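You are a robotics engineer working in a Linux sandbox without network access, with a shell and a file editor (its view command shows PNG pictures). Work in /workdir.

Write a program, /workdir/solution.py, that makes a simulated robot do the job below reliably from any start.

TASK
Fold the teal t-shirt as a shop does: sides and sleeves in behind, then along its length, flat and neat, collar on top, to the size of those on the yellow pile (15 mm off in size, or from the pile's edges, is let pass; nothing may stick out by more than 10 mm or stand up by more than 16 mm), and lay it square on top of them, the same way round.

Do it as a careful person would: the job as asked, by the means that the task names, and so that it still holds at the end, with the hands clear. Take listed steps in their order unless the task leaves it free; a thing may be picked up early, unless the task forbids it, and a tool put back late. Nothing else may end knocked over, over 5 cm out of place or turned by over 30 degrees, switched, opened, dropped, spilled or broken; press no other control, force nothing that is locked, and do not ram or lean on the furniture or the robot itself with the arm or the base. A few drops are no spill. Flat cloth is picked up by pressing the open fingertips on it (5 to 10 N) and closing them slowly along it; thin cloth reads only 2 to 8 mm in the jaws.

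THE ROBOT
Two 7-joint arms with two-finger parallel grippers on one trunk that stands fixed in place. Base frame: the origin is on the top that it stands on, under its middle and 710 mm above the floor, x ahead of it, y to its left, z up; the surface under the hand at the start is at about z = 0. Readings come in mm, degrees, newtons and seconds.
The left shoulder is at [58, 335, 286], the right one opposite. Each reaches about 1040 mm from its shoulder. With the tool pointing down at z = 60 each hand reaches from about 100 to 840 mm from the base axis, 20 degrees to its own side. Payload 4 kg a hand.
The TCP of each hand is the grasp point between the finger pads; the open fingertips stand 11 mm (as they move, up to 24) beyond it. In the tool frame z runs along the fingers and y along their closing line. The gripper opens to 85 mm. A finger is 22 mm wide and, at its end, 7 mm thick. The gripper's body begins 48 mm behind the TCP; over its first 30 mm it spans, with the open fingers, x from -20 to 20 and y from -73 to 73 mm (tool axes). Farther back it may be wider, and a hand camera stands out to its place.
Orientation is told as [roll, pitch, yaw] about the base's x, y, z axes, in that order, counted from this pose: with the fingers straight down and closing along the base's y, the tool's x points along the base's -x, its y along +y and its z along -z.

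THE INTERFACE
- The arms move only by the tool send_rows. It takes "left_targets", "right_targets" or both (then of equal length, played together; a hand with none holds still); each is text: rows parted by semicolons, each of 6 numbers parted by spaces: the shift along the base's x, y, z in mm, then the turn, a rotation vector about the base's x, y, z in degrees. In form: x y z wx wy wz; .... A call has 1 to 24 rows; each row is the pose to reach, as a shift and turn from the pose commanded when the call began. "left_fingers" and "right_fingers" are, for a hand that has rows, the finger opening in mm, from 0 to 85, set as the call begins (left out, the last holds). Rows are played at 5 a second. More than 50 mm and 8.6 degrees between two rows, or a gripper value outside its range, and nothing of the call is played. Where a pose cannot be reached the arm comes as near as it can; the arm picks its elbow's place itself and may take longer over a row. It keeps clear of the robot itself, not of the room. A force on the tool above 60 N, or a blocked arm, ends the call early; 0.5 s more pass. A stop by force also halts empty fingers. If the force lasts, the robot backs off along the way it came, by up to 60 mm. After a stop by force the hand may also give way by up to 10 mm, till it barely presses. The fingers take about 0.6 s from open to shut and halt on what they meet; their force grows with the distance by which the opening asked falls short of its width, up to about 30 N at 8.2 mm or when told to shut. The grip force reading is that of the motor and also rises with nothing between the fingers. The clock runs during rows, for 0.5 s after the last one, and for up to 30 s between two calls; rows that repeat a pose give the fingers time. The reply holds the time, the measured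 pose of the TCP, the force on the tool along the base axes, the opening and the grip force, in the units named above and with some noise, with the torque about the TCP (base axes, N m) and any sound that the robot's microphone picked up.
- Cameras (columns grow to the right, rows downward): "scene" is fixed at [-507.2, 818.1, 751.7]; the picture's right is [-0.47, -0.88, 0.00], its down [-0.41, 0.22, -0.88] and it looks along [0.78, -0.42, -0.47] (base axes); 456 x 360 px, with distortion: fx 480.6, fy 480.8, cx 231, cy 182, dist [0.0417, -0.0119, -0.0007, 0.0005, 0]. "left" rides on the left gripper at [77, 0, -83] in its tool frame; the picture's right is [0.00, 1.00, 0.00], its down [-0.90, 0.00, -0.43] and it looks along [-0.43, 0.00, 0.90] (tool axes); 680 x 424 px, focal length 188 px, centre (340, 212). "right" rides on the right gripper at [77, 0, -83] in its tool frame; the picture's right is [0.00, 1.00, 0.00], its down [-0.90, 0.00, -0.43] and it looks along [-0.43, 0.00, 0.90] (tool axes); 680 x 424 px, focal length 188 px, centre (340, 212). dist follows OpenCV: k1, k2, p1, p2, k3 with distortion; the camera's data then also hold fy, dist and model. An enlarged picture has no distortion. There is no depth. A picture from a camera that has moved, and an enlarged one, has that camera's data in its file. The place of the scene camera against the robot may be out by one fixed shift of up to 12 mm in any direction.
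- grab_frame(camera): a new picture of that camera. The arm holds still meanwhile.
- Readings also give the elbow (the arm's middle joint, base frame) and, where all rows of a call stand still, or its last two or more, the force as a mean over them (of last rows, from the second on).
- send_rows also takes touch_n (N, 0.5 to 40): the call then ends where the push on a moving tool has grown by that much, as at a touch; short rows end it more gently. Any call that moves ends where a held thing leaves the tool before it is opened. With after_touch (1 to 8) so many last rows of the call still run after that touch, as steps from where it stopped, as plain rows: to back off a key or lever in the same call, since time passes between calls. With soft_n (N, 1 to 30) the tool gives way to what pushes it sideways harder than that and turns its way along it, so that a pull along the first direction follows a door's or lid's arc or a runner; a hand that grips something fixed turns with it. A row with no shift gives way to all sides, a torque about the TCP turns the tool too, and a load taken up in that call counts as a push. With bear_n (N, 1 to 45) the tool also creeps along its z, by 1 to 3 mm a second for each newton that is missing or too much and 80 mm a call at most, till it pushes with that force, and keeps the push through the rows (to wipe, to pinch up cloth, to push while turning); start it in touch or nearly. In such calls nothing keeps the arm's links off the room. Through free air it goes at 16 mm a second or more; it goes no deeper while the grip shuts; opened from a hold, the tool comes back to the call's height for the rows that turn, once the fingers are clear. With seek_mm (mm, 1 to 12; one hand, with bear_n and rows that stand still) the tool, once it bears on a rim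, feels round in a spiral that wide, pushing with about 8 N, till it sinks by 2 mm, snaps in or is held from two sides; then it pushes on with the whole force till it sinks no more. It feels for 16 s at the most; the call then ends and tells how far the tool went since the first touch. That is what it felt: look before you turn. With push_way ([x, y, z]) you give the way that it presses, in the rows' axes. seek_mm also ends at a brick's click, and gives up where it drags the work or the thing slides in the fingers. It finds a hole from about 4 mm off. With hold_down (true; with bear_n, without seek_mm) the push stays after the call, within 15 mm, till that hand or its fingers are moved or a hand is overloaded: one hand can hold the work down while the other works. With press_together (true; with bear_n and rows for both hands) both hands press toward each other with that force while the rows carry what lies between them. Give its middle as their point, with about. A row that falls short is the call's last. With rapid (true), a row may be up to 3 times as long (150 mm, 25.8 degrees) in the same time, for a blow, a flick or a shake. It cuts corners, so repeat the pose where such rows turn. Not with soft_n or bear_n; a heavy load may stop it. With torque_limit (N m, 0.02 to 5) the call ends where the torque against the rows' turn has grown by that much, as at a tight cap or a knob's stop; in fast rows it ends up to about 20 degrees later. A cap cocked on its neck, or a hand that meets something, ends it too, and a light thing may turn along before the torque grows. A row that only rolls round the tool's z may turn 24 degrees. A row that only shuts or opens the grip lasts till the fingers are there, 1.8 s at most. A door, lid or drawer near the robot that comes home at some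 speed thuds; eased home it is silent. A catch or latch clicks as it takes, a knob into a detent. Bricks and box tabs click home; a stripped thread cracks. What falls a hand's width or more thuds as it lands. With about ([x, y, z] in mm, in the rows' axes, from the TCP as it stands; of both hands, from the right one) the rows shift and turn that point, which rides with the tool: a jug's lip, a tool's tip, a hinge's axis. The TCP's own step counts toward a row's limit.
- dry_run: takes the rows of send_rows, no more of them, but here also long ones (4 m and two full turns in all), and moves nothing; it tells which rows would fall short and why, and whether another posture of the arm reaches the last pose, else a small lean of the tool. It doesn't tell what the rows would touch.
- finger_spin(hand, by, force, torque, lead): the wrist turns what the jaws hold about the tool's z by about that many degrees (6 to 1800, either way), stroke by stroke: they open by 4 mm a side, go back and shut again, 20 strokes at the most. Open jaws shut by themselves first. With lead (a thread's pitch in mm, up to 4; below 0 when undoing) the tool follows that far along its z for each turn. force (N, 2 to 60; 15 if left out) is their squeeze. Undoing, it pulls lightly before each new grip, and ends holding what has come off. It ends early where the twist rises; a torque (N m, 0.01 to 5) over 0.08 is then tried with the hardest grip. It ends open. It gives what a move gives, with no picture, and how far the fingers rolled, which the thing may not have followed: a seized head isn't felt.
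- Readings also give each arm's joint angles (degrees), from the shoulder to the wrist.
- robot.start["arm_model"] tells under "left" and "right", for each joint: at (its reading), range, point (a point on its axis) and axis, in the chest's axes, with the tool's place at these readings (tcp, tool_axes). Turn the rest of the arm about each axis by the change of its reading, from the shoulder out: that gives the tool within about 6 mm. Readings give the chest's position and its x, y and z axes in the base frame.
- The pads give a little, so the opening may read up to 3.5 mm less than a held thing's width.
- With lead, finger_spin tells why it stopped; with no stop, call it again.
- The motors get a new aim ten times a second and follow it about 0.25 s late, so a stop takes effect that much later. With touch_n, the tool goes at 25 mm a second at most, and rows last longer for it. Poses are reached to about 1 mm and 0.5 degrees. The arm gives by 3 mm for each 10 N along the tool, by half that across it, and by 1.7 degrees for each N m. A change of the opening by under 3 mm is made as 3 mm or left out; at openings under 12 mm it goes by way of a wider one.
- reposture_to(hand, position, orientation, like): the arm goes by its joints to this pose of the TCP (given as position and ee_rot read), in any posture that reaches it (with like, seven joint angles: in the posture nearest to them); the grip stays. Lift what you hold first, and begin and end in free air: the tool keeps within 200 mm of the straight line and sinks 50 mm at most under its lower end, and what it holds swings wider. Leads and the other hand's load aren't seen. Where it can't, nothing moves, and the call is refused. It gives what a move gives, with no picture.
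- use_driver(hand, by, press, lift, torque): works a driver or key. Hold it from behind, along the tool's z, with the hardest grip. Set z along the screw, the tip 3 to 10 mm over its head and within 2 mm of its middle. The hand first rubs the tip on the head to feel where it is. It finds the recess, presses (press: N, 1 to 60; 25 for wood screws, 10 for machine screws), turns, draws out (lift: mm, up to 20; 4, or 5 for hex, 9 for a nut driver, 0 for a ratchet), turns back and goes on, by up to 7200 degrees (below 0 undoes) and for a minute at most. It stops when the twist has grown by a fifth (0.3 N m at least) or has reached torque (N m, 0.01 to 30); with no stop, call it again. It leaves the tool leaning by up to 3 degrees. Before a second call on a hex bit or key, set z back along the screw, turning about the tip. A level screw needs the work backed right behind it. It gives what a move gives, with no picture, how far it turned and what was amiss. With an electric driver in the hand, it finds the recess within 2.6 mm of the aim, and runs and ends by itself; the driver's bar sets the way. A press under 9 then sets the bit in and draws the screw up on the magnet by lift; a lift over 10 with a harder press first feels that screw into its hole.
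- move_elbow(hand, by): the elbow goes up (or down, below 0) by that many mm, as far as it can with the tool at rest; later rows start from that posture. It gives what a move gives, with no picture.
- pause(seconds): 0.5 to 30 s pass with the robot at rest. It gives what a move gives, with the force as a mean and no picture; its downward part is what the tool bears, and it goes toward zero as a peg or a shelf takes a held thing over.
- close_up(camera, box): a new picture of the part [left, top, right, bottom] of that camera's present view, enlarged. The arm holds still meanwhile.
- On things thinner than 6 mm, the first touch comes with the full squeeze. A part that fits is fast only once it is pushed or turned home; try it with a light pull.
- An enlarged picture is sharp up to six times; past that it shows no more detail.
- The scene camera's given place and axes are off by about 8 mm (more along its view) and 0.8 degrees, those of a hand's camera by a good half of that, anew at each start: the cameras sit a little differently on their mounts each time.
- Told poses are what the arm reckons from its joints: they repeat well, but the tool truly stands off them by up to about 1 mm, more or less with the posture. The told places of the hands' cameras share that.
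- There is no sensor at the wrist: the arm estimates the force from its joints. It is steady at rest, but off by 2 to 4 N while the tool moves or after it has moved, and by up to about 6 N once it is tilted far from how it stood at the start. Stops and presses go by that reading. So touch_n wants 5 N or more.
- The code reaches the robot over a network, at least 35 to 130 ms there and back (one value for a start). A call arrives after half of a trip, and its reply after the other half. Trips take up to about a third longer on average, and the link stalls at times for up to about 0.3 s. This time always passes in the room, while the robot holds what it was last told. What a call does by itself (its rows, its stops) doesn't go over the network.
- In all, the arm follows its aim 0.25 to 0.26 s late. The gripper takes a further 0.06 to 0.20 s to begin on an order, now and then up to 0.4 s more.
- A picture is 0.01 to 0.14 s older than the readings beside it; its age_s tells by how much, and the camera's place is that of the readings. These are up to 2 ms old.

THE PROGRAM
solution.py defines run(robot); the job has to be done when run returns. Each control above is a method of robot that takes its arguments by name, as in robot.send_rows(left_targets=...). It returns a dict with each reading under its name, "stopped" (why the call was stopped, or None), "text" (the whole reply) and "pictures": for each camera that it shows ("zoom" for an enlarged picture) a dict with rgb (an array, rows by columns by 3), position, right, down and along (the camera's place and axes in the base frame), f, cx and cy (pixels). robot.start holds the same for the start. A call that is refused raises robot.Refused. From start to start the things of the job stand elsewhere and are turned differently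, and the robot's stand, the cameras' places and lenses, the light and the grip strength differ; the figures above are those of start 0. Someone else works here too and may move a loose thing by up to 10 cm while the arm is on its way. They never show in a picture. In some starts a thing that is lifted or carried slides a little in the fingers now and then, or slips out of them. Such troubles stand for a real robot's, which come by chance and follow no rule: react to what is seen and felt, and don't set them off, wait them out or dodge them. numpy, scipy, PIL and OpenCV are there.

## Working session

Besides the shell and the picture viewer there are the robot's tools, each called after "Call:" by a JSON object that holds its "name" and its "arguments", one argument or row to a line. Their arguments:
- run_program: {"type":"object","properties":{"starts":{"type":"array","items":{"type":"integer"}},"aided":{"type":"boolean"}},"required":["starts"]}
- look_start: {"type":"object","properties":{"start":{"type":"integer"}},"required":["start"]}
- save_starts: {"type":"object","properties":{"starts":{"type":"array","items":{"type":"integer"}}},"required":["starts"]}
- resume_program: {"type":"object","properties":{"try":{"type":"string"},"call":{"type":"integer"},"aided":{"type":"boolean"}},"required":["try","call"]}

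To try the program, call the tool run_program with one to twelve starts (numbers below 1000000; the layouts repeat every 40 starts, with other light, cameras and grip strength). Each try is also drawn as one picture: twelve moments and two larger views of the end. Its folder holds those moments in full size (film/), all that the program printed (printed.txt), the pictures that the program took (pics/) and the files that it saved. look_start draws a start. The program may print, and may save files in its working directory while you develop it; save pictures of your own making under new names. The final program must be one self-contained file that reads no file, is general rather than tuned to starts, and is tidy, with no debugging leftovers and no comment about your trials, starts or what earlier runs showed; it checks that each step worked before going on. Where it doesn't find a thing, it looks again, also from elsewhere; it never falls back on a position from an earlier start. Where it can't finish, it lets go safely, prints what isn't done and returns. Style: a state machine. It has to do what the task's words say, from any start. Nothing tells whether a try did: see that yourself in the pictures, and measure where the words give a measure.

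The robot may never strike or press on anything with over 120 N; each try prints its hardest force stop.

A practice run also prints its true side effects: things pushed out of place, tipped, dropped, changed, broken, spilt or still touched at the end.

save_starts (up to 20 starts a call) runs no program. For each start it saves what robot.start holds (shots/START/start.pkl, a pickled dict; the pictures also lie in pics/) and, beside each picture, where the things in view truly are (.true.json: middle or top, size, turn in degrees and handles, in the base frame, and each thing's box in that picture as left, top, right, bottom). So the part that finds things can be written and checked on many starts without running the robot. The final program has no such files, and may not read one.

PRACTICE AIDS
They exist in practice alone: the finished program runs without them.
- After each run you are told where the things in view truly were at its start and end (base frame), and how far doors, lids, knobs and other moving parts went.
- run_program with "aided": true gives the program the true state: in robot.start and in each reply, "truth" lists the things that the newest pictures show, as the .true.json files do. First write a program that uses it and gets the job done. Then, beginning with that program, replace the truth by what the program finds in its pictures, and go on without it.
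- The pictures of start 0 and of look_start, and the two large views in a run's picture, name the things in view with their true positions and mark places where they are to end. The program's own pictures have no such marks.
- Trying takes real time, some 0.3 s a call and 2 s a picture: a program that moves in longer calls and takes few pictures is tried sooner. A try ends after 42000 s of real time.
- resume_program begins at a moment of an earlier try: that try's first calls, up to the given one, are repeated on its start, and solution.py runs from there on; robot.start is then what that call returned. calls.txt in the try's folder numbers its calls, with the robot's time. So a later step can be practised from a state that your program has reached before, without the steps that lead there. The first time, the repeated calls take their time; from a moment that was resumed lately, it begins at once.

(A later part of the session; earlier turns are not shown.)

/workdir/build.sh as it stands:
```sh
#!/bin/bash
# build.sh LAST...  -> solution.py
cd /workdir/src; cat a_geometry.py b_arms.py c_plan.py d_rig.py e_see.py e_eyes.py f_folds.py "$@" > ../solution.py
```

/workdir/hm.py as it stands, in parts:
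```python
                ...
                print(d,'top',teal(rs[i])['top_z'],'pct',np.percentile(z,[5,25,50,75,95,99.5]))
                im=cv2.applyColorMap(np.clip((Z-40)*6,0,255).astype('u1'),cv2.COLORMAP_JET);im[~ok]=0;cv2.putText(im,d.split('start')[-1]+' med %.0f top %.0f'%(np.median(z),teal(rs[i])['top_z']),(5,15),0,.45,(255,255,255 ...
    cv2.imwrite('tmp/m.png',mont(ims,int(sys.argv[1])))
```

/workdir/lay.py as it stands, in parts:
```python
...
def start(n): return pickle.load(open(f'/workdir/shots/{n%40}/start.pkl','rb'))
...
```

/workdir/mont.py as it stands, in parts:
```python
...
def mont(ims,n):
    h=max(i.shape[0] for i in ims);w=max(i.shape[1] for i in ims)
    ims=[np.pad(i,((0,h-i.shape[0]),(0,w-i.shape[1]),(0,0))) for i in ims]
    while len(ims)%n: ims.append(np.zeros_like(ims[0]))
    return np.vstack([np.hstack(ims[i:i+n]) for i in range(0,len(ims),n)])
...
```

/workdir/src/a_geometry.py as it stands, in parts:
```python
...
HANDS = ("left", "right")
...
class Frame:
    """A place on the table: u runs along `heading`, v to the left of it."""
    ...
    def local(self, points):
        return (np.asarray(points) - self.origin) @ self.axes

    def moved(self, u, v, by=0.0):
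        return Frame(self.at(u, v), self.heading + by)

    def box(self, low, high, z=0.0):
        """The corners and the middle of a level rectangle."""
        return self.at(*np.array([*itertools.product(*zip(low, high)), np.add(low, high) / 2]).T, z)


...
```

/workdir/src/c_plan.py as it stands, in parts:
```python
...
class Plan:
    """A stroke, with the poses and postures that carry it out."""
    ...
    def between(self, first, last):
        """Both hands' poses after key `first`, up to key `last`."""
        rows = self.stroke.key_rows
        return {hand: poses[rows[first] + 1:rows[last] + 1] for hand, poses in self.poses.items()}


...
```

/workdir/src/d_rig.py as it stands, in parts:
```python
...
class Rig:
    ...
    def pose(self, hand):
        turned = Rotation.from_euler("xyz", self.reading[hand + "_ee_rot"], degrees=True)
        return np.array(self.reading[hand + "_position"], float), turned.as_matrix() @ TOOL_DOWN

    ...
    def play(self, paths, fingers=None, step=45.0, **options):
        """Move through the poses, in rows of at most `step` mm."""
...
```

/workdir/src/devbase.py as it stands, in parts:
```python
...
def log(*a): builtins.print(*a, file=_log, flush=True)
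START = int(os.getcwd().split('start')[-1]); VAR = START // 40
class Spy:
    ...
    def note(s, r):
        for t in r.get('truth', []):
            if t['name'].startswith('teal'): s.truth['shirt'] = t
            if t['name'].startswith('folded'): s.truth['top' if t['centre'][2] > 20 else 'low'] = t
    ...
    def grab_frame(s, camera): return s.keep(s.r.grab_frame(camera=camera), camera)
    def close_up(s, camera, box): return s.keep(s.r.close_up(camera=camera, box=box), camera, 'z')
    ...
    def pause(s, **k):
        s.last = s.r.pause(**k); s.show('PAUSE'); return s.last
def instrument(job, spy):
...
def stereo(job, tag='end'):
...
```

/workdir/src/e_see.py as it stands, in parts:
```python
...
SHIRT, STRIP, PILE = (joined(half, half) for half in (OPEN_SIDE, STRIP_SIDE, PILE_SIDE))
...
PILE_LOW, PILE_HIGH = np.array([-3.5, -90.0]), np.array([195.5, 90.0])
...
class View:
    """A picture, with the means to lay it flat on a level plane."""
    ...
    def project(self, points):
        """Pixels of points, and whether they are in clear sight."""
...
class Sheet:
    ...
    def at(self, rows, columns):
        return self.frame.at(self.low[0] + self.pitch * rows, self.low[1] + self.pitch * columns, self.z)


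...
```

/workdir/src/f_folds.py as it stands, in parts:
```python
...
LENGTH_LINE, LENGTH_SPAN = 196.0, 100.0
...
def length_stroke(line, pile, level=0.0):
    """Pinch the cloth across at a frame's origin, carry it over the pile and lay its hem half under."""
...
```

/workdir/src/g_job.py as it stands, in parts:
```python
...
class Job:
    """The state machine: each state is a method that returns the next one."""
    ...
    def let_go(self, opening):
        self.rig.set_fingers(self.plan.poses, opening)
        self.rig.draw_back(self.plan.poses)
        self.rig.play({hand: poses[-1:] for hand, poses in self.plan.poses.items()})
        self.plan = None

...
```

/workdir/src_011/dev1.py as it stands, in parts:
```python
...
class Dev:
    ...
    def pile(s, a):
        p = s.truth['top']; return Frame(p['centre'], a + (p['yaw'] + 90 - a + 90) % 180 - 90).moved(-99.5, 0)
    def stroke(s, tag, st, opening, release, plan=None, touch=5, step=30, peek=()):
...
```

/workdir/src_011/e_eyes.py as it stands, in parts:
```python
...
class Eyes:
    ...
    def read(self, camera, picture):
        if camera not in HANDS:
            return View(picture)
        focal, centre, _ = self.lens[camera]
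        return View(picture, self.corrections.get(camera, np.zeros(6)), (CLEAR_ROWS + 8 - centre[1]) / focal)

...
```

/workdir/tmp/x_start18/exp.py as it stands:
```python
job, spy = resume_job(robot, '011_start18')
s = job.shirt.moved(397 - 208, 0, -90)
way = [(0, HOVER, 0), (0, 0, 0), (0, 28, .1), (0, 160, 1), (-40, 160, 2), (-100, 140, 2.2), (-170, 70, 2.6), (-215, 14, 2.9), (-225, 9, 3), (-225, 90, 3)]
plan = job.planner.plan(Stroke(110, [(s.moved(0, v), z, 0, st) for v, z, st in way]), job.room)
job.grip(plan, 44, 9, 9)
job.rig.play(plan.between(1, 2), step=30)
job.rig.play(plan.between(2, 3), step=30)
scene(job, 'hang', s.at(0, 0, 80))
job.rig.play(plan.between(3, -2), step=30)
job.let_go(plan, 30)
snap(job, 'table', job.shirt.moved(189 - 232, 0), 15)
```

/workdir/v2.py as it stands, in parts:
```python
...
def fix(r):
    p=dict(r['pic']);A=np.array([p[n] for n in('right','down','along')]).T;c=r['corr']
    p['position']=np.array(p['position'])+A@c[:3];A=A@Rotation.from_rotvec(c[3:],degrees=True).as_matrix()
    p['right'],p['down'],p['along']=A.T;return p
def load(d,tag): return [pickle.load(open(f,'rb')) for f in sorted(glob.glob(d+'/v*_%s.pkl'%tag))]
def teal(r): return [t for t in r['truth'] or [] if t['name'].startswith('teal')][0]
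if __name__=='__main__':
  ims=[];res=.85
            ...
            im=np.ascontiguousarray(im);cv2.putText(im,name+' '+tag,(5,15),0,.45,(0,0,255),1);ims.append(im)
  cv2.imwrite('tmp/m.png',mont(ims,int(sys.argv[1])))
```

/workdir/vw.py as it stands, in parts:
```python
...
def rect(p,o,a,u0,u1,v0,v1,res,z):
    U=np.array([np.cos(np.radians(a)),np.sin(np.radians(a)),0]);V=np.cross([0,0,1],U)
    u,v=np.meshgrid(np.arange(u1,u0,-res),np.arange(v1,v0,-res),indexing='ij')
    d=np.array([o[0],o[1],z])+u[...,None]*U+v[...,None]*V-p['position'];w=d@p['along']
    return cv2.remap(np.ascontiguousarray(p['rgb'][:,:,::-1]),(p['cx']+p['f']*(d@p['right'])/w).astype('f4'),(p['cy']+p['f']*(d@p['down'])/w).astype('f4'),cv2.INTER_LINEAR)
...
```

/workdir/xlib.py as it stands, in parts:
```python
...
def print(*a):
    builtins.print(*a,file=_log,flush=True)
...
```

```bash
cd /workdir && cat vw.py mont.py | head -40; cat > hm4.py <<'EOF'
import sys,glob,cv2,numpy as np,itertools
from v2 import *
from scipy import ndimage
def heights(rs,o,h,zs,res=2.0,box=(-40,240,-135,135)):
    C=[];T=[]
    for z in zs:
        R=[rect(fix(r),o,h,*box,res/4,z).astype('f4') for r in rs];G=[cv2.GaussianBlur(x.mean(2),(0,0),1.2) for x in R];G=[g/(cv2.GaussianBlur(g,(0,0),8)+1)-1 for g in G]
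        bl=lambda x:cv2.GaussianBlur(x,(0,0),10)
        V=[bl(g*g) for g in G]
        C.append(np.mean([bl(G[i]*G[j])/np.sqrt(V[i]*V[j]+1e-10) for i,j in itertools.combinations(range(len(G)),2)],0)[::4,::4])
        T.append(np.all([(x[::4,::4,1]+x[::4,::4,0])/2>x[::4,::4,2]*1.15 for x in R],0))
    C=np.array(C);T=np.array(T);cost=1-C
    agg=np.zeros_like(cost)
    for ax in (1,2):
        for d in (1,-1):
            c=np.moveaxis(cost,ax,0)[::d];L=np.zeros_like(c);L[0]=c[0]
            for i in range(1,len(c)):
                p=L[i-1];m=p.min(0);q=np.minimum(p,m+2.0);q[1:]=np.minimum(q[1:],p[:-1]+.12);q[:-1]=np.minimum(q[:-1],p[1:]+.12);L[i]=c[i]+q-m
            agg+=np.moveaxis(L[::d],0,ax)
    k=agg.argmin(0);ok=np.take_along_axis(T,k[None],0)[0];return zs[k],ndimage.binary_erosion(ndimage.binary_fill_holes(ok),iterations=2),np.take_along_axis(C,k[None],0)[0]
if __name__=='__main__':
    ims=[]
    for a in sys.argv[2:]:
        for d in sorted(glob.glob('runs/'+a),key=lambda s:(s[:8],int(s.split('start')[1]))):
            rs=load(d,'endz')
            if len(rs)<3: continue
            Z,ok,Q=heights(rs,*rs[0]['pile'],np.arange(40,92.));z=Z[ok]
            top=teal(rs[0])['top_z'] if rs[0]['truth'] else 0
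            print(d,'top',top,'pct',np.percentile(z,[5,25,50,75,95,99.5]),'q %.2f'%np.median(Q[ok]))
            im=cv2.applyColorMap(np.clip((Z-45)*7,0,255).astype('u1'),cv2.COLORMAP_JET);im[~ok]=0;im=cv2.resize(im,None,fx=1.8,fy=1.8,interpolation=cv2.INTER_NEAREST)
            cv2.putText(im,d.split('start')[-1]+' med %.0f top %.0f'%(np.median(z),top),(5,15),0,.45,(255,255,255),1);ims.append(im)
    cv2.imwrite('tmp/m.png',mont(ims,int(sys.argv[1])))
EOF
time python hm4.py 6 '016*'
```

```text
import sys,glob,pickle,cv2,numpy as np,os
from mont import mont
# vw.py ncols res tag[:k] run...   top-down view of stored looks
def rect(p,o,a,u0,u1,v0,v1,res,z):
    U=np.array([np.cos(np.radians(a)),np.sin(np.radians(a)),0]);V=np.cross([0,0,1],U)
    u,v=np.meshgrid(np.arange(u1,u0,-res),np.arange(v1,v0,-res),indexing='ij')
    d=np.array([o[0],o[1],z])+u[...,None]*U+v[...,None]*V-p['position'];w=d@p['along']
    return cv2.remap(np.ascontiguousarray(p['rgb'][:,:,::-1]),(p['cx']+p['f']*(d@p['right'])/w).astype('f4'),(p['cy']+p['f']*(d@p['down'])/w).astype('f4'),cv2.INTER_LINEAR)
def find(a): return sorted(glob.glob('runs/*'+a))[-1]
if __name__=='__main__':
    n=int(sys.argv[1]);res=float(sys.argv[2]);tag,_,k=sys.argv[3].partition(':');ims=[]
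    for a in sys.argv[4:]:
      for d in sorted(glob.glob('runs/'+a)):
        fs=sorted(glob.glob(d+'/v*_%s.pkl'%tag))
        if not fs: continue
        for kk in (k or '0').split(','):
            r=pickle.load(open(fs[int(kk)],'rb'));T=r['truth'] or []
            t=[t for t in T if t['name'].startswith('teal')];t=t[0] if t else None
            if tag.startswith(('end','check_packet')):
                P=[t for f in sorted(glob.glob(d+'/v*.pkl')) for t in (pickle.load(open(f,'rb'))['truth'] or []) if t['name'].startswith('folded') and t['centre'][2]>20][-1]
                d_=np.array(t['neck'])-t['centre'];a0=np.degrees(np.arctan2(d_[1],d_[0]));a_=a0+(P['yaw']+90-a0+90)%180-90
                im=rect(r['pic'],P['centre'],a_,-140,140,-135,135,res,55)
                cv2.rectangle(im,(int(45/res),int(40.5/res)),(int(225/res),int(239.5/res)),(0,0,255),1)
            else:
                d_=np.array(t['neck'])-t['centre'];a_=np.degrees(np.arctan2(d_[1],d_[0]));hw=135 if 'strip' in tag else 220
                im=rect(r['pic'],t['centre'],a_,-245,215,-hw,hw,res,10)
                if 'strip' in tag:
                    for v in (-82,82): cv2.line(im,(int((hw-v)/res),0),(int((hw-v)/res),im.shape[0]),(0,0,255),1)
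            cv2.putText(im,d.split('start')[-1]+' top %.0f'%t['top_z'],(5,15),0,.5,(0,0,255),1);ims.append(im)
    cv2.imwrite('tmp/m.png',mont(ims,n))
import pickle,numpy as np,cv2,sys
def mont(ims,n):
    h=max(i.shape[0] for i in ims);w=max(i.shape[1] for i in ims)
    ims=[np.pad(i,((0,h-i.shape[0]),(0,w-i.shape[1]),(0,0))) for i in ims]
    while len(ims)%n: ims.append(np.zeros_like(ims[0]))
    return np.vstack([np.hstack(ims[i:i+n]) for i in range(0,len(ims),n)])
if __name__=='__main__':
    rows=[]
    for s in [1,12,18,20,25,36]:
        st=pickle.load(open(f'shots/{s}/start.pkl','rb'))
runs/016_start9 top 80.0 pct [59. 67. 70. 76. 81. 82.] q 0.87
runs/016_start11 top 74.0 pct [53. 68. 71. 73. 76. 78.] q 0.82
runs/016_start28 top 78.0 pct [63. 69. 71. 75. 78. 80.] q 0.88
runs/016_start50 top 71.0 pct [61. 66. 67. 69. 73. 74.] q 0.83
runs/016_start54 top 80.0 pct [59. 67. 72. 79. 83. 84.] q 0.80
runs/016_start65 top 79.0 pct [62. 69. 70. 73. 79. 81.] q 0.81
runs/016_start81 top 95.0 pct [54. 66. 78. 83. 91. 91.] q 0.85
runs/016_start107 top 76.0 pct [53. 65. 67. 71. 73. 74.] q 0.94
runs/016_start112 top 80.0 pct [55. 69. 73. 76. 81. 81.] q 0.86
runs/016_start141 top 86.0 pct [54. 66. 75. 82. 88. 89.] q 0.78
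runs/016_start154 top 78.0 pct [56. 67. 69. 74. 80. 81.] q 0.83
real	1m57.404s
user	1m55.603s
sys	0m5.955s
```

View /workdir/tmp/m.png

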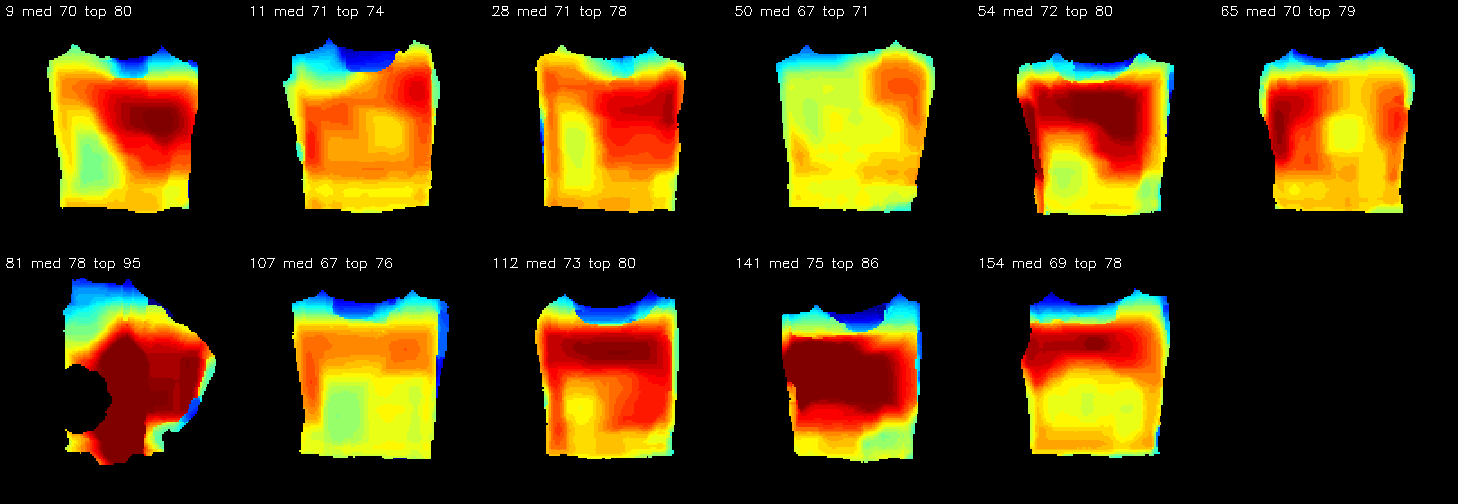

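```bash
cd /workdir && python - <<'EOF'
import json,glob
print(open(sorted(glob.glob('shots/1/pics/*scene*.true.json'))[0]).read()[:2500])
EOF
for s in 9 11 50 107 154; do echo == $s; grep -B0 -A0 -E '^(rows|shut)' runs/016_start$s/log.txt | grep -B3 -A1 shut | awk '{printf "%s %s %s | ", $1,$2,$4} END {print ""}'; done; tail -5 runs/016_start157/log.txt | cut -c1-200
```

```text
{"time_s": 0.0, "things": [{"name": "teal t-shirt", "centre": [319.0, -3.0, 2.0], "corners": [[413.0, -236.0, 3.0], [427.0, 224.0, 3.0], [118.0, 153.0, 2.0], [109.0, -148.0, 3.0]], "top_z": 9.0, "own_corners": [[118.0, 153.0, 2.0], [109.0, -148.0, 3.0], [413.0, -236.0, 3.0], [427.0, 224.0, 3.0]], "lies_open": 1.0, "neck": [499.0, -9.0, 2.0], "box": [129, 198, 340, 365]}, {"name": "folded yellow t-shirt", "centre": [266.0, 372.0, 30.0], "size": [180.0, 199.0, 20.0], "yaw": -114.0, "tilt": 0, "foot_top_z": [20.0, 41.0], "box": [103, 162, 177, 210]}, {"name": "window handle", "centre": [799.0, 106.0, 367.0], "handles": [[791.0, 106.0, 328.0]], "moves": "turns", "axis": [-1.0, 0.0, 0.0], "pivot": [833.0, 106.0, 408.0], "now": 0.0, "shut_open": [0.0, 90.0], "box": [380, 29, 392, 40]}, {"name": "yellow shampoo bar box", "centre": [330.0, -343.0, 15.0], "size": [68.0, 50.0, 30.0], "yaw": -93.0, "tilt": 0, "foot_top_z": [0.0, 30.0]}, {"name": "folded yellow t-shirt", "centre": [258.0, 378.0, 10.0], "size": [180.0, 199.0, 20.0], "yaw": -116.0, "tilt": 0, "foot_top_z": [-2.0, 22.0], "box": [102, 175, 173, 214]}, {"name": "purple scalp oil box", "centre": [410.0, -410.0, 17.0], "size": [90.0, 34.0, 34.0], "yaw": -88.0, "tilt": 0, "foot_top_z": [0.0, 34.0]}, {"name": "green curl butter jar", "centre": [240.0, -350.0, 21.0], "size": [52.0, 52.0, 42.0], "yaw": -97.0, "tilt": 0, "foot_top_z": [0.0, 42.0]}, {"name":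 "silver edge balm tin", "centre": [310.0, -435.0, 14.0], "size": [50.0, 50.0, 28.0], "yaw": -81.0, "tilt": 0, "foot_top_z": [0.0, 28.0]}]}
== 9
--   | rows t=49.6 141 | --   | shut t=55.2 398 | --   | --   | --   | rows t=91.0 865 | --   | shut t=96.6 1073 | --   | --   | --   | rows t=149.8 1588 | --   | shut t=155.4 1852 | --   | 
== 11
--   | rows t=54.9 191 | --   | shut t=60.5 618 | --   | --   | --   | rows t=98.0 1346 | --   | shut t=103.6 1653 | --   | --   | --   | rows t=161.8 2118 | --   | shut t=167.4 2364 | --   | 
== 50
--   | rows t=56.5 198 | --   | shut t=58.5 281 | --   | --   | --   | rows t=100.2 1219 | --   | shut t=105.8 1476 | --   | --   | --   | rows t=160.9 2214 | --   | shut t=162.3 2284 | --   | 
== 107
--   | rows t=75.2 316 | --   | shut t=80.7 566 | --   | --   | --   | rows t=132.9 1166 | --   | shut t=138.5 1475 | --   | --   | --   | rows t=193.8 2330 | --   | shut t=199.3 2562 | --   | 
== 154
--   | rows t=55.9 222 | --   | shut t=61.6 519 | --   | --   | --   | rows t=105.9 1189 | --   | shut t=111.5 1497 | --   | --   | --   | rows t=173.6 2301 | --   | shut t=179.2 2585 | --   | 
   T {'centre': [574.0, 121.0, 57.0], 'corners': [[473.0, 173.0, 51.0], [525.0, 5.0, 41.0], [688.0, 75.0, 53.0], [613.0, 221.0, 59.0]], 'top_z': 79.0, 'own_corners': [[636.0, 77.0, 45.0], [574.0, 40.0
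rows t=212.7 real 3077 
     left [646.2, 128.0, 278.7] [5.5, 7.2, 18.6] F [0.7, 1.1, 0.7] op 30.4 J [17.3, 62.6, -21.6, 9.4, 19.8, 117.7, 140.6]
     right [420.2, 150.3, 175.8] [-4.0, -14.4, 46.5] F [-0.5, 2.4, 0.9] op 30.4 J [54.2, 36.7, -3.5, 81.6, 11.5, 48.8, 162.6]
stereo the left hand fell short
```

```bash
cd /workdir && for s in 9 28 54 112 141 157; do echo $s; grep -A1 'STATE check_packet' -B1 runs/016_start$s/log.txt | head -1; grep 'plan fold_onto' runs/016_start$s/log.txt; done; tail -22 runs/016_start112/calls.txt | cut -c1-150; cat src/dev3.py | head -40; python -c "
import pickle
s=pickle.load(open('shots/32/start.pkl','rb'));p=s['pictures']['scene'];print(p['position'],p['along'])"
```

```text
9
  shirt ([123.5, 57.6], 9.4) pile ([164.1, 499.4], -9.9)
plan fold_onto_pile trouble 0.0 cost 1.4 {'left': (-1, 0), 'right': (1, 1)} [-7, -4, 0, -3, 1, 0, 0, 20, 4, -3, 4, -9, 3, 1]
28
  shirt ([538.3, -142.4], 94.1) pile ([184.9, -152.9], 81.9)
plan fold_onto_pile trouble 0.0 cost 0.9 {'left': (1, 1), 'right': (-1, 0)} [-4, 11, 0, -4, 2, -1, 2, -14, 0, 4, -1, -7, 0, -1]
54
  shirt ([173.3, 164.6], 5.6) pile ([149.2, 508.0], 1.7)
plan fold_onto_pile trouble 0.0 cost 2.0 {'left': (-1, 0), 'right': (1, 1)} [2, -5, -1, 2, 3, 0, -2, 23, 5, 4, 16, -5, 6, 3]
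112
  shirt ([519.3, -146.7], 91.0) pile ([178.2, -197.7], 77.8)
plan fold_onto_pile trouble 0.0 cost 1.4 {'left': (-1, 0), 'right': (1, 1)} [-7, -17, -1, -4, 0, 2, -1, 12, 0, 13, 0, -1, 5, 6]
141
  shirt ([70.3, -119.5], 0.1) pile ([185.5, 333.5], 10.5)
plan fold_onto_pile trouble 1.9 cost 6.0 {'left': (-1, 0), 'right': (1, 1)} [-18, -29, 2, -18, 11, -11, -3, 4, 8, -5, 7, -11, 19, -2]
157
  shirt ([222.2, 133.8], -85.7) pile ([535.3, 208.6], -67.5)
plan fold_onto_pile trouble 0.0 cost 1.9 {'left': (-1, 0), 'right': (1, 1)} [0, -19, -1, 1, 20, 0, -11, 15, 1, 1, -1, -1, 0, 5]
61 175.1 s grab_frame
62 178.6 s send_rows
63 179.7 s send_rows
64 180.7 s send_rows
65 181.8 s send_rows
66 184.5 s reposture_to
67 188.0 s reposture_to
68 191.9 s reposture_to
69 191.9 s grab_frame
70 192.0 s close_up
71 195.0 s reposture_to
72 195.1 s grab_frame
73 195.2 s close_up
74 196.1 s send_rows
75 196.2 s grab_frame
76 196.3 s close_up
77 197.2 s send_rows
78 197.3 s grab_frame
79 197.4 s close_up
80 198.7 s send_rows
81 198.8 s grab_frame
82 198.8 s close_up
import glob
def take_job():
    for f in sorted(glob.glob('/workdir/tmp/queue/*.py')):
        try: os.rename(f, 'exp.py'); return f
        except OSError:
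            try:
                os.rename(f, f + '.taken'); open('exp.py', 'w').write(open(f + '.taken').read()); return f
            except OSError: pass
def resume_job(robot, run_dir):
    if True:
        first = pickle.load(open('/workdir/shots/%d/start.pkl' % (START % 40), 'rb'))
        class R: pass
        r0 = R(); r0.start = first; r0.Refused = robot.Refused
        spy = Spy(r0); job = Job(spy); spy.r = robot; spy.note(robot.start)
        spy.last = job.rig.reading = robot.pause(seconds=0.5); job.rig.aim = {h: job.rig.pose(h) for h in HANDS}
    last = [pickle.load(open(f, 'rb')) for f in sorted(glob.glob('/workdir/runs/%s/v*.pkl' % run_dir))][-1]
    job.eyes.corrections[last['hand']] = last['corr']
    job.pile, job.shirt = Frame(*last['pile']), Frame(*last['shirt'])
    job.known['shirt'] = job.shirt.at(*SHIRT.T), 130
    job.known['pile'] = corners(job.pile.moved(95, 0), (-95, -95), (95, 95), 0), 150
    instrument(job, spy)
    return job, spy
def zoom(job, view, cam, points):
    px = view.project(points)[0]; size = view.rgb.shape[1::-1]
    job.rig.robot.close_up(cam, [int(x) for x in (*np.maximum(px.min(0) - 10, 0), *np.minimum(px.max(0) + 10, size))])
def snap(job, tag, frame, z=PILE_TOP + 15, length=200, stereo=False):
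    job.rig.robot.tag = tag; log('SNAP', tag)
    pts = corners(frame, (-25, -120), (length + 25, 120), z)
    view, hand, _ = job.look(pts, hands=list(job.eyes.corrections)[:1]); zoom(job, view, hand, pts)
    if stereo:
        job.rig.shift([hand], view.axes[:, 0] * [-70, -70, 0]); zoom(job, job.eyes.take(hand), hand, pts)
    scene(job, tag + '_scene', frame.at(100, 0, z), 140)
    return view
def scene(job, tag, point, size=170):
    job.rig.robot.tag = tag; log('SCENE', tag)
    zoom(job, job.eyes.take('scene'), 'scene', point + size * np.array(list(itertools.product((-.8, .8), (-.8, .8), (-.6, .6)))))
def hang_fold(job, span, opening, force, splay=0, half=COLLAR_HALF, way=None, out=30):
    global LENGTH_SPAN, LAYING_WAY
    LENGTH_SPAN = span; LAYING_WAY = way or LAYING_WAY
    s = length_stroke(job.shirt.moved(397 - half, 0), job.pile); s.splay = splay
[ 876.9 -248.2  528.6] [-0.6979  0.4665 -0.5434]
```

```bash
cd /workdir && python - <<'EOF'
import cv2,glob,numpy as np
from v2 import *
ims=[]
for s in (9,28,54,112,141,157):
    d='runs/016_start%d'%s
    F=load(d,'fold_onto_pile')[-2:]
    for r in F:
        im=np.ascontiguousarray(r['pic']['rgb'][:,:,::-1]);cv2.putText(im,'%d %s'%(s,r['hand']),(5,25),0,.8,(0,0,255),2);ims.append(cv2.resize(im,None,fx=.55,fy=.55,interpolation=cv2.INTER_AREA))
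cv2.imwrite('tmp/m.png',mont(ims,4))
import pickle
for l in (9,28,14,32,21,37):
    s=pickle.load(open('shots/%d/start.pkl'%l,'rb'));p=s['pictures']['scene'];print(l,p['position'])
EOF
ls runs/016_start112/film
```

```text
9 [-219.8  432.   658.5]
28 [860.2  62.9 652.8]
14 [724.2 198.2 749.3]
32 [ 876.9 -248.2  528.6]
21 [ -75.5 -371.1  689.7]
37 [838.1  -4.3 695.4]
00_0s.png
01_18s.png
02_33s.png
03_52s.png
04_62s.png
05_76s.png
06_95s.png
07_111s.png
08_142s.png
09_163s.png
10_182s.png
11_199s.png
```

View /workdir/tmp/m.png

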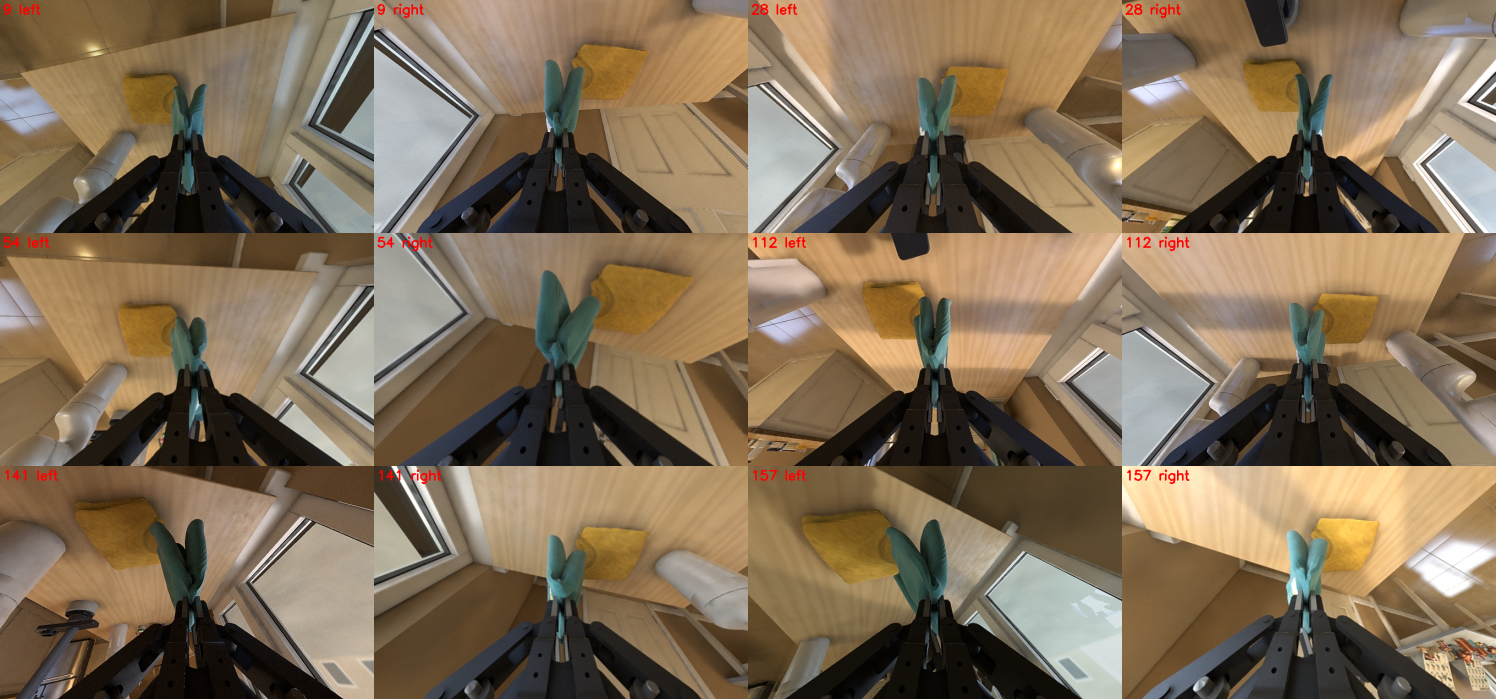

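```bash
cd /workdir && cat > src/dev5.py <<'EOF'
import glob, re, ast
def take_job():
    for f in sorted(glob.glob('/workdir/tmp/queue/*.py')):
        try: os.rename(f, 'exp.py'); return f
        except OSError:
            try:
                os.rename(f, f + '.taken'); open('exp.py', 'w').write(open(f + '.taken').read()); return f
            except OSError: pass
def resume_job(robot, run_dir):
    first = pickle.load(open('/workdir/shots/%d/start.pkl' % (START % 40), 'rb'))
    class R: pass
    r0 = R(); r0.start = first; r0.Refused = robot.Refused
    spy = Spy(r0); job = Job(spy); spy.r = robot; spy.note(robot.start)
    spy.last = job.rig.reading = robot.pause(seconds=0.5); job.rig.aim = {h: job.rig.pose(h) for h in HANDS}
    recs = [pickle.load(open(f, 'rb')) for f in sorted(glob.glob('/workdir/runs/%s/v*.pkl' % run_dir))]
    for r in recs:
        if np.any(r['corr']): job.eyes.corrections[r['hand']] = r['corr']
    job.pile, job.shirt = Frame(*recs[-1]['pile']), Frame(*recs[-1]['shirt'])
    job.known['shirt'] = job.shirt.at(*SHIRT.T), 130
    job.known['pile'] = job.pile.box(PILE_LOW, PILE_HIGH), 150
    line = [l for l in open('/workdir/runs/%s/log.txt' % run_dir) if l.startswith('plan fold_onto')][-1]
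    job.style, job.numbers = ast.literal_eval(line[line.index('{'):line.index('}') + 1]), np.array(ast.literal_eval(line[line.rindex('['):]), float)
    instrument(job, spy)
    return job, spy
def scene(job, tag, point, size=170):
    spy = job.rig.robot; spy.tag = tag
    px = job.views[[k for k in spy.start['pictures']].index('scene')].project(point + size * np.array(list(itertools.product((-.8, .8), (-.8, .8), (-.6, .6)))))[0] if not hasattr(job, 'sv') else None
    v = View(spy.r.grab_frame(camera='scene')['pictures']['scene']) if not hasattr(job, 'sview') else job.sview
    job.sview = v; px = v.project(point + size * np.array(list(itertools.product((-.8, .8), (-.8, .8), (-.6, .6)))))[0]
    r = spy.close_up('scene', [int(x) for x in (*np.maximum(px.min(0), 0), *np.minimum(px.max(0), v.rgb.shape[1::-1]))])
    t = [t for t in r.get('truth', []) if t['name'].startswith('teal')]
    if t: log('SCENE', tag, 'top', t[0]['top_z'], job.pile.local(np.array(t[0]['own_corners'])).round().tolist())
def relay(job, way, span, shots=()):
    global LAYING_WAY, LENGTH_SPAN
    LAYING_WAY, LENGTH_SPAN = way, span; job.rig.holding = set(HANDS)
    plan = job.plan = Plan(job.planner, length_stroke(job.shirt.moved(LENGTH_LINE, 0), job.pile), job.style, job.numbers, job.room)
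    log('WAY', way, 'trouble', plan.trouble)
    job.rig.play({h: p[-1:] for h, p in plan.between(3, 4).items()}, step=30); k = 4
    for s in shots:
        if 4 + s > k: job.rig.play(plan.between(k, 4 + s), step=30)
        k = 4 + s; scene(job, 'lay', job.pile.at(110, 0, 110))
    if k < len(plan.stroke.key_rows) - 2: job.rig.play(plan.between(k, -2), step=30)
    job.let_go(30); scene(job, 'lay', job.pile.at(110, 0, 110))
    stereo(job)
def run(robot):
    log('JOB', take_job()); exec(open('exp.py').read(), globals(), dict(robot=robot))
EOF
sed -i 's/^def run(robot):\n    Job(robot).run()//' src/g_job.py
./build.sh g_job.py devbase.py dev5.py; mkdir -p tmp/queue; rm -f tmp/queue/*
q(){ echo "job, spy = resume_job(robot, '$2'); relay(job, $3, $4, $5)" > tmp/queue/$1.py; }
q a1 016_start112 "[(205,215),(205,190),(190,160),(140,108),(92,58),(31,14),(21,9)]" 84 "(0,2,3,4,6)"
q a2 016_start112 "[(240,215),(238,180),(205,150),(150,110),(92,62),(31,16),(21,9)]" 84 "(0,2,3,4,6)"
q a3 016_start112 "[(270,215),(262,150),(205,125),(150,100),(92,62),(31,16),(21,9)]" 84 "(0,2,3,4,6)"
ls tmp/queue
```

```text
a1.py
a2.py
a3.py
```

Call:
{"name": "resume_program", "arguments": {
  "try": "016_start112",
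  "call": 61,
  "aided": true
}}

```text
start 112: the program ran to its end; ended at 204 s after 29 calls; force stops 0; side effects: none; picture: runs/017_start112/film.png
truly, at the start (base frame, mm): teal t-shirt middle [512.0, 59.0, 2.0], its own corners (two of the hem, then the upper outer ends) [[362.0, -147.0, 2.0], [663.0, -146.0, 2.0], [742.0, 160.0, 3.0], [281.0, 159.0, 3.0]], the middle of its top edge [511.0, 239.0, 2.0], 100% lying open; window handle middle [394.0, 499.0, 367.0], turned to 0.0 degrees (shut 0.0, open 90.0); folded yellow t-shirt middle [197.0, -102.0, 30.0], turned -12.0 degrees; folded yellow t-shirt middle [191.0, -109.0, 10.0], turned -14.0 degrees; window sash middle [543.0, 572.0, 680.0], turned to 0.0 degrees (shut 0.0, open 80.0)
truly, at the end (base frame, mm): teal t-shirt middle [196.0, -104.0, 58.0], its own corners (two of the hem, then the upper outer ends) [[176.0, -12.0, 47.0], [219.0, -53.0, 53.0], [180.0, -59.0, 59.0], [254.0, -77.0, 75.0]], the middle of its top edge [213.0, -16.0, 42.0], 25% lying open; folded yellow t-shirt middle [197.0, -102.0, 30.0], turned -12.0 degrees; folded yellow t-shirt middle [191.0, -109.0, 10.0], turned -14.0 degrees
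truly, parts that move: window handle turns from 0 (shut) to 90 (open) degrees: 0 at the start, 0 to 0 on the way, 0 at the end; window sash turns from 0 (shut) to 80 (open) degrees: 0 at the start, 0 to 0 on the way, 0 at the end
```

Call:
{"name": "resume_program", "arguments": {
  "try": "016_start112",
  "call": 61,
  "aided": true
}}

```text
start 112: the program ran to its end; ended at 203 s after 29 calls; force stops 0; side effects: none; picture: runs/018_start112/film.png
truly, at the start (base frame, mm): teal t-shirt middle [512.0, 59.0, 2.0], its own corners (two of the hem, then the upper outer ends) [[362.0, -147.0, 2.0], [663.0, -146.0, 2.0], [742.0, 160.0, 3.0], [281.0, 159.0, 3.0]], the middle of its top edge [511.0, 239.0, 2.0], 100% lying open; window handle middle [394.0, 499.0, 367.0], turned to 0.0 degrees (shut 0.0, open 90.0); folded yellow t-shirt middle [197.0, -102.0, 30.0], turned -12.0 degrees; folded yellow t-shirt middle [191.0, -109.0, 10.0], turned -14.0 degrees; window sash middle [543.0, 572.0, 680.0], turned to 0.0 degrees (shut 0.0, open 80.0)
truly, at the end (base frame, mm): teal t-shirt middle [198.0, -103.0, 53.0], its own corners (two of the hem, then the upper outer ends) [[171.0, 3.0, 51.0], [240.0, -14.0, 49.0], [182.0, -56.0, 48.0], [256.0, -82.0, 59.0]], the middle of its top edge [222.0, -11.0, 50.0], 27% lying open; folded yellow t-shirt middle [197.0, -102.0, 30.0], turned -12.0 degrees; folded yellow t-shirt middle [191.0, -109.0, 10.0], turned -14.0 degrees
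truly, parts that move: window handle turns from 0 (shut) to 90 (open) degrees: 0 at the start, 0 to 0 on the way, 0 at the end; window sash turns from 0 (shut) to 80 (open) degrees: 0 at the start, 0 to 0 on the way, 0 at the end
```

Call:
{"name": "resume_program", "arguments": {
  "try": "016_start112",
  "call": 61,
  "aided": true
}}

```text
start 112: the program ran to its end; ended at 205 s after 29 calls; force stops 0; side effects: none; picture: runs/019_start112/film.png
truly, at the start (base frame, mm): teal t-shirt middle [512.0, 59.0, 2.0], its own corners (two of the hem, then the upper outer ends) [[362.0, -147.0, 2.0], [663.0, -146.0, 2.0], [742.0, 160.0, 3.0], [281.0, 159.0, 3.0]], the middle of its top edge [511.0, 239.0, 2.0], 100% lying open; window handle middle [394.0, 499.0, 367.0], turned to 0.0 degrees (shut 0.0, open 90.0); folded yellow t-shirt middle [197.0, -102.0, 30.0], turned -12.0 degrees; folded yellow t-shirt middle [191.0, -109.0, 10.0], turned -14.0 degrees; window sash middle [543.0, 572.0, 680.0], turned to 0.0 degrees (shut 0.0, open 80.0)
truly, at the end (base frame, mm): teal t-shirt middle [197.0, -102.0, 53.0], its own corners (two of the hem, then the upper outer ends) [[174.0, -4.0, 55.0], [228.0, -17.0, 51.0], [183.0, -52.0, 45.0], [255.0, -82.0, 56.0]], the middle of its top edge [219.0, -8.0, 52.0], 27% lying open; folded yellow t-shirt middle [197.0, -102.0, 30.0], turned -12.0 degrees; folded yellow t-shirt middle [191.0, -109.0, 10.0], turned -14.0 degrees
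truly, parts that move: window handle turns from 0 (shut) to 90 (open) degrees: 0 at the start, 0 to 0 on the way, 0 at the end; window sash turns from 0 (shut) to 80 (open) degrees: 0 at the start, 0 to 0 on the way, 0 at the end
```

```bash
cd /workdir; cat > lv.py <<'EOF'
import sys,glob,cv2,numpy as np
from v2 import *
ims=[];n=0
for a in sys.argv[1:]:
  for d in sorted(glob.glob('runs/'+a)):
    print(d);print(''.join(l for l in open(d+'/log.txt') if l.startswith(('WAY','SCENE'))),end='')
    R=load(d,'layz');n=max(n,len(R))
    for r in R:
        im=r['pic']['rgb'][:,:,::-1];s=250/max(im.shape[:2]);ims.append(cv2.resize(im,None,fx=s,fy=s,interpolation=cv2.INTER_AREA))
cv2.imwrite('tmp/s.png',mont(ims,n))
EOF
python lv.py '017*' '018*' '019*'
```

```text
runs/017_start112
WAY [(205, 215), (205, 190), (190, 160), (140, 108), (92, 58), (31, 14), (21, 9)] trouble 1.0920292114832673
SCENE lay top 274.0 [[192.0, 39.0, 77.0], [190.0, -6.0, 81.0], [190.0, 23.0, 133.0], [217.0, -50.0, 151.0]]
SCENE lay top 219.0 [[196.0, 41.0, 39.0], [187.0, -6.0, 43.0], [179.0, 26.0, 75.0], [202.0, -48.0, 94.0]]
SCENE lay top 168.0 [[197.0, 46.0, 33.0], [186.0, -8.0, 42.0], [173.0, 24.0, 49.0], [189.0, -49.0, 62.0]]
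SCENE lay top 118.0 [[197.0, 46.0, 33.0], [189.0, -8.0, 44.0], [173.0, 25.0, 49.0], [188.0, -50.0, 64.0]]
SCENE lay top 83.0 [[176.0, 39.0, 50.0], [146.0, -11.0, 59.0], [133.0, 28.0, 61.0], [126.0, -51.0, 74.0]]
SCENE lay top 83.0 [[181.0, 41.0, 47.0], [150.0, -9.0, 53.0], [136.0, 27.0, 59.0], [134.0, -49.0, 75.0]]
runs/018_start112
WAY [(240, 215), (238, 180), (205, 150), (150, 110), (92, 62), (31, 16), (21, 9)] trouble 1.0982390777557385
SCENE lay top 275.0 [[220.0, 40.0, 78.0], [216.0, -5.0, 81.0], [217.0, 23.0, 134.0], [248.0, -49.0, 150.0]]
SCENE lay top 209.0 [[220.0, 40.0, 13.0], [224.0, -11.0, 19.0], [203.0, 22.0, 68.0], [223.0, -49.0, 86.0]]
SCENE lay top 170.0 [[222.0, 40.0, 2.0], [228.0, -9.0, 6.0], [201.0, 26.0, 60.0], [203.0, -48.0, 59.0]]
SCENE lay top 121.0 [[233.0, 37.0, 16.0], [229.0, -10.0, 19.0], [187.0, 26.0, 57.0], [188.0, -51.0, 57.0]]
SCENE lay top 73.0 [[193.0, 50.0, 53.0], [193.0, -22.0, 50.0], [139.0, 26.0, 49.0], [128.0, -51.0, 60.0]]
SCENE lay top 74.0 [[195.0, 49.0, 51.0], [193.0, -22.0, 49.0], [139.0, 26.0, 48.0], [129.0, -52.0, 59.0]]
runs/019_start112
WAY [(270, 215), (262, 150), (205, 125), (150, 100), (92, 62), (31, 16), (21, 9)] trouble 1.0862793353050533
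SCENE lay top 274.0 [[257.0, 39.0, 77.0], [255.0, -5.0, 81.0], [253.0, 23.0, 133.0], [280.0, -50.0, 151.0]]
SCENE lay top 185.0 [[231.0, 40.0, 1.0], [218.0, -8.0, 2.0], [205.0, 24.0, 42.0], [222.0, -49.0, 62.0]]
SCENE lay top 160.0 [[232.0, 41.0, 2.0], [217.0, -8.0, 2.0], [201.0, 25.0, 38.0], [206.0, -49.0, 49.0]]
SCENE lay top 121.0 [[228.0, 40.0, 18.0], [222.0, -9.0, 16.0], [195.0, 25.0, 44.0], [187.0, -49.0, 57.0]]
SCENE lay top 72.0 [[188.0, 45.0, 56.0], [187.0, -11.0, 52.0], [142.0, 26.0, 46.0], [128.0, -50.0, 56.0]]
SCENE lay top 72.0 [[188.0, 45.0, 55.0], [187.0, -11.0, 51.0], [143.0, 26.0, 45.0], [129.0, -51.0, 56.0]]
```

View /workdir/tmp/s.png

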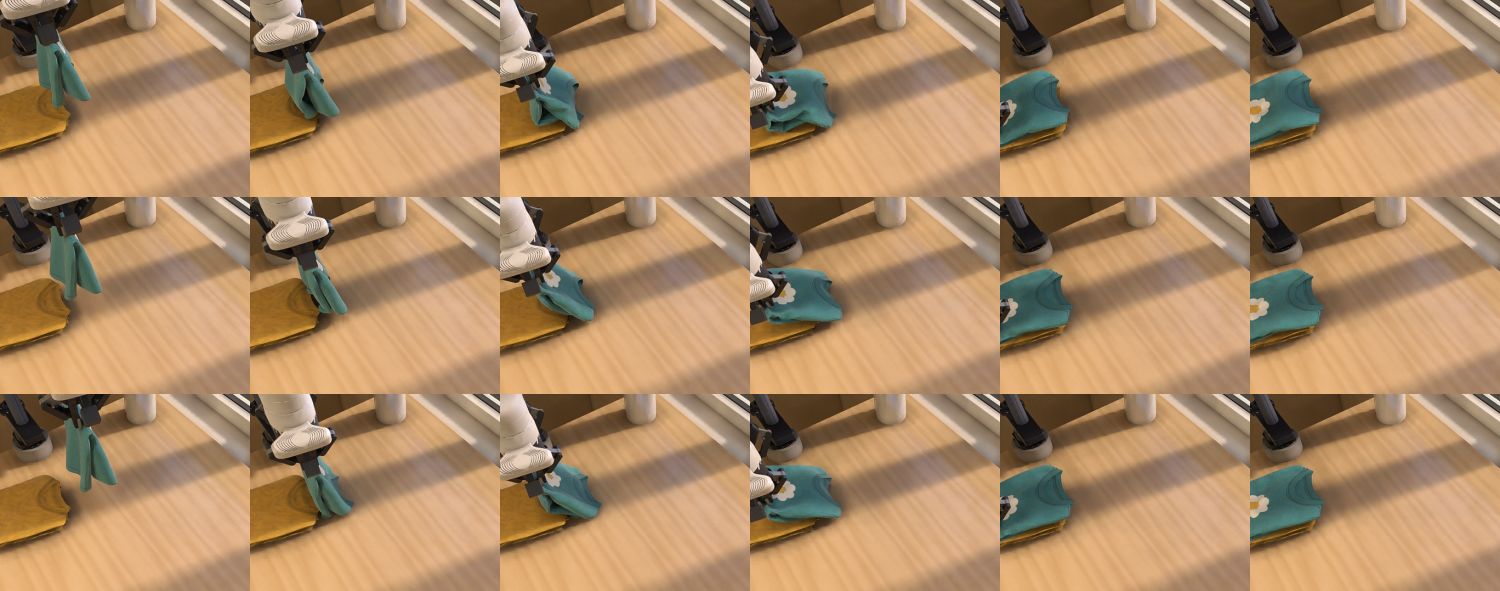

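```bash
cd /workdir && cat > ev.py <<'EOF'
import sys,glob,cv2,numpy as np
from v2 import *
from hm4 import heights
# ev.py ncols stereo(0/1) globs : end views
ims=[]
for a in sys.argv[3:]:
  for d in sorted(glob.glob('runs/'+a),key=lambda s:(s[:8],int(s.split('start')[1]))):
    rs=load(d,'endz')
    if not rs: continue
    r=rs[0];o,h=r['pile'];im=rect(fix(r),o,h,-40,240,-135,135,1.1,55);cv2.rectangle(im,(int(45/1.1),int(44.5/1.1)),(int(225/1.1),int(243.5/1.1)),(0,0,255),1)
    top=teal(r)['top_z'] if r['truth'] else 0
    cv2.putText(im,d[5:].replace('_start',':')+' top %.0f'%top,(5,15),0,.45,(0,0,255),1);ims.append(im)
    if int(sys.argv[2]) and len(rs)>2:
        Z,ok,Q=heights(rs,o,h,np.arange(40,88.,1.5));z=Z[ok];print(d,'top',top,'pct',np.percentile(z,[5,25,50,75,95,99.5]))
        im=cv2.applyColorMap(np.clip((Z-45)*7,0,255).astype('u1'),cv2.COLORMAP_JET);im[~ok]=0;im=cv2.resize(im,None,fx=2/1.1,fy=2/1.1,interpolation=cv2.INTER_NEAREST)
        cv2.rectangle(im,(int(45/1.1),int(44.5/1.1)),(int(225/1.1),int(243.5/1.1)),(255,255,255),1);ims.append(im)
cv2.imwrite('tmp/m.png',mont(ims,int(sys.argv[1])))
EOF
python ev.py 6 1 '017*' '018*' '019*'
```

```text
runs/017_start112 top 83.0 pct [55.  68.5 73.  80.5 85.  86.5]
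runs/018_start112 top 74.0 pct [56.5 64.  68.5 70.  74.5 76. ]
runs/019_start112 top 72.0 pct [58.  65.5 67.  70.  73.  74.5]
```

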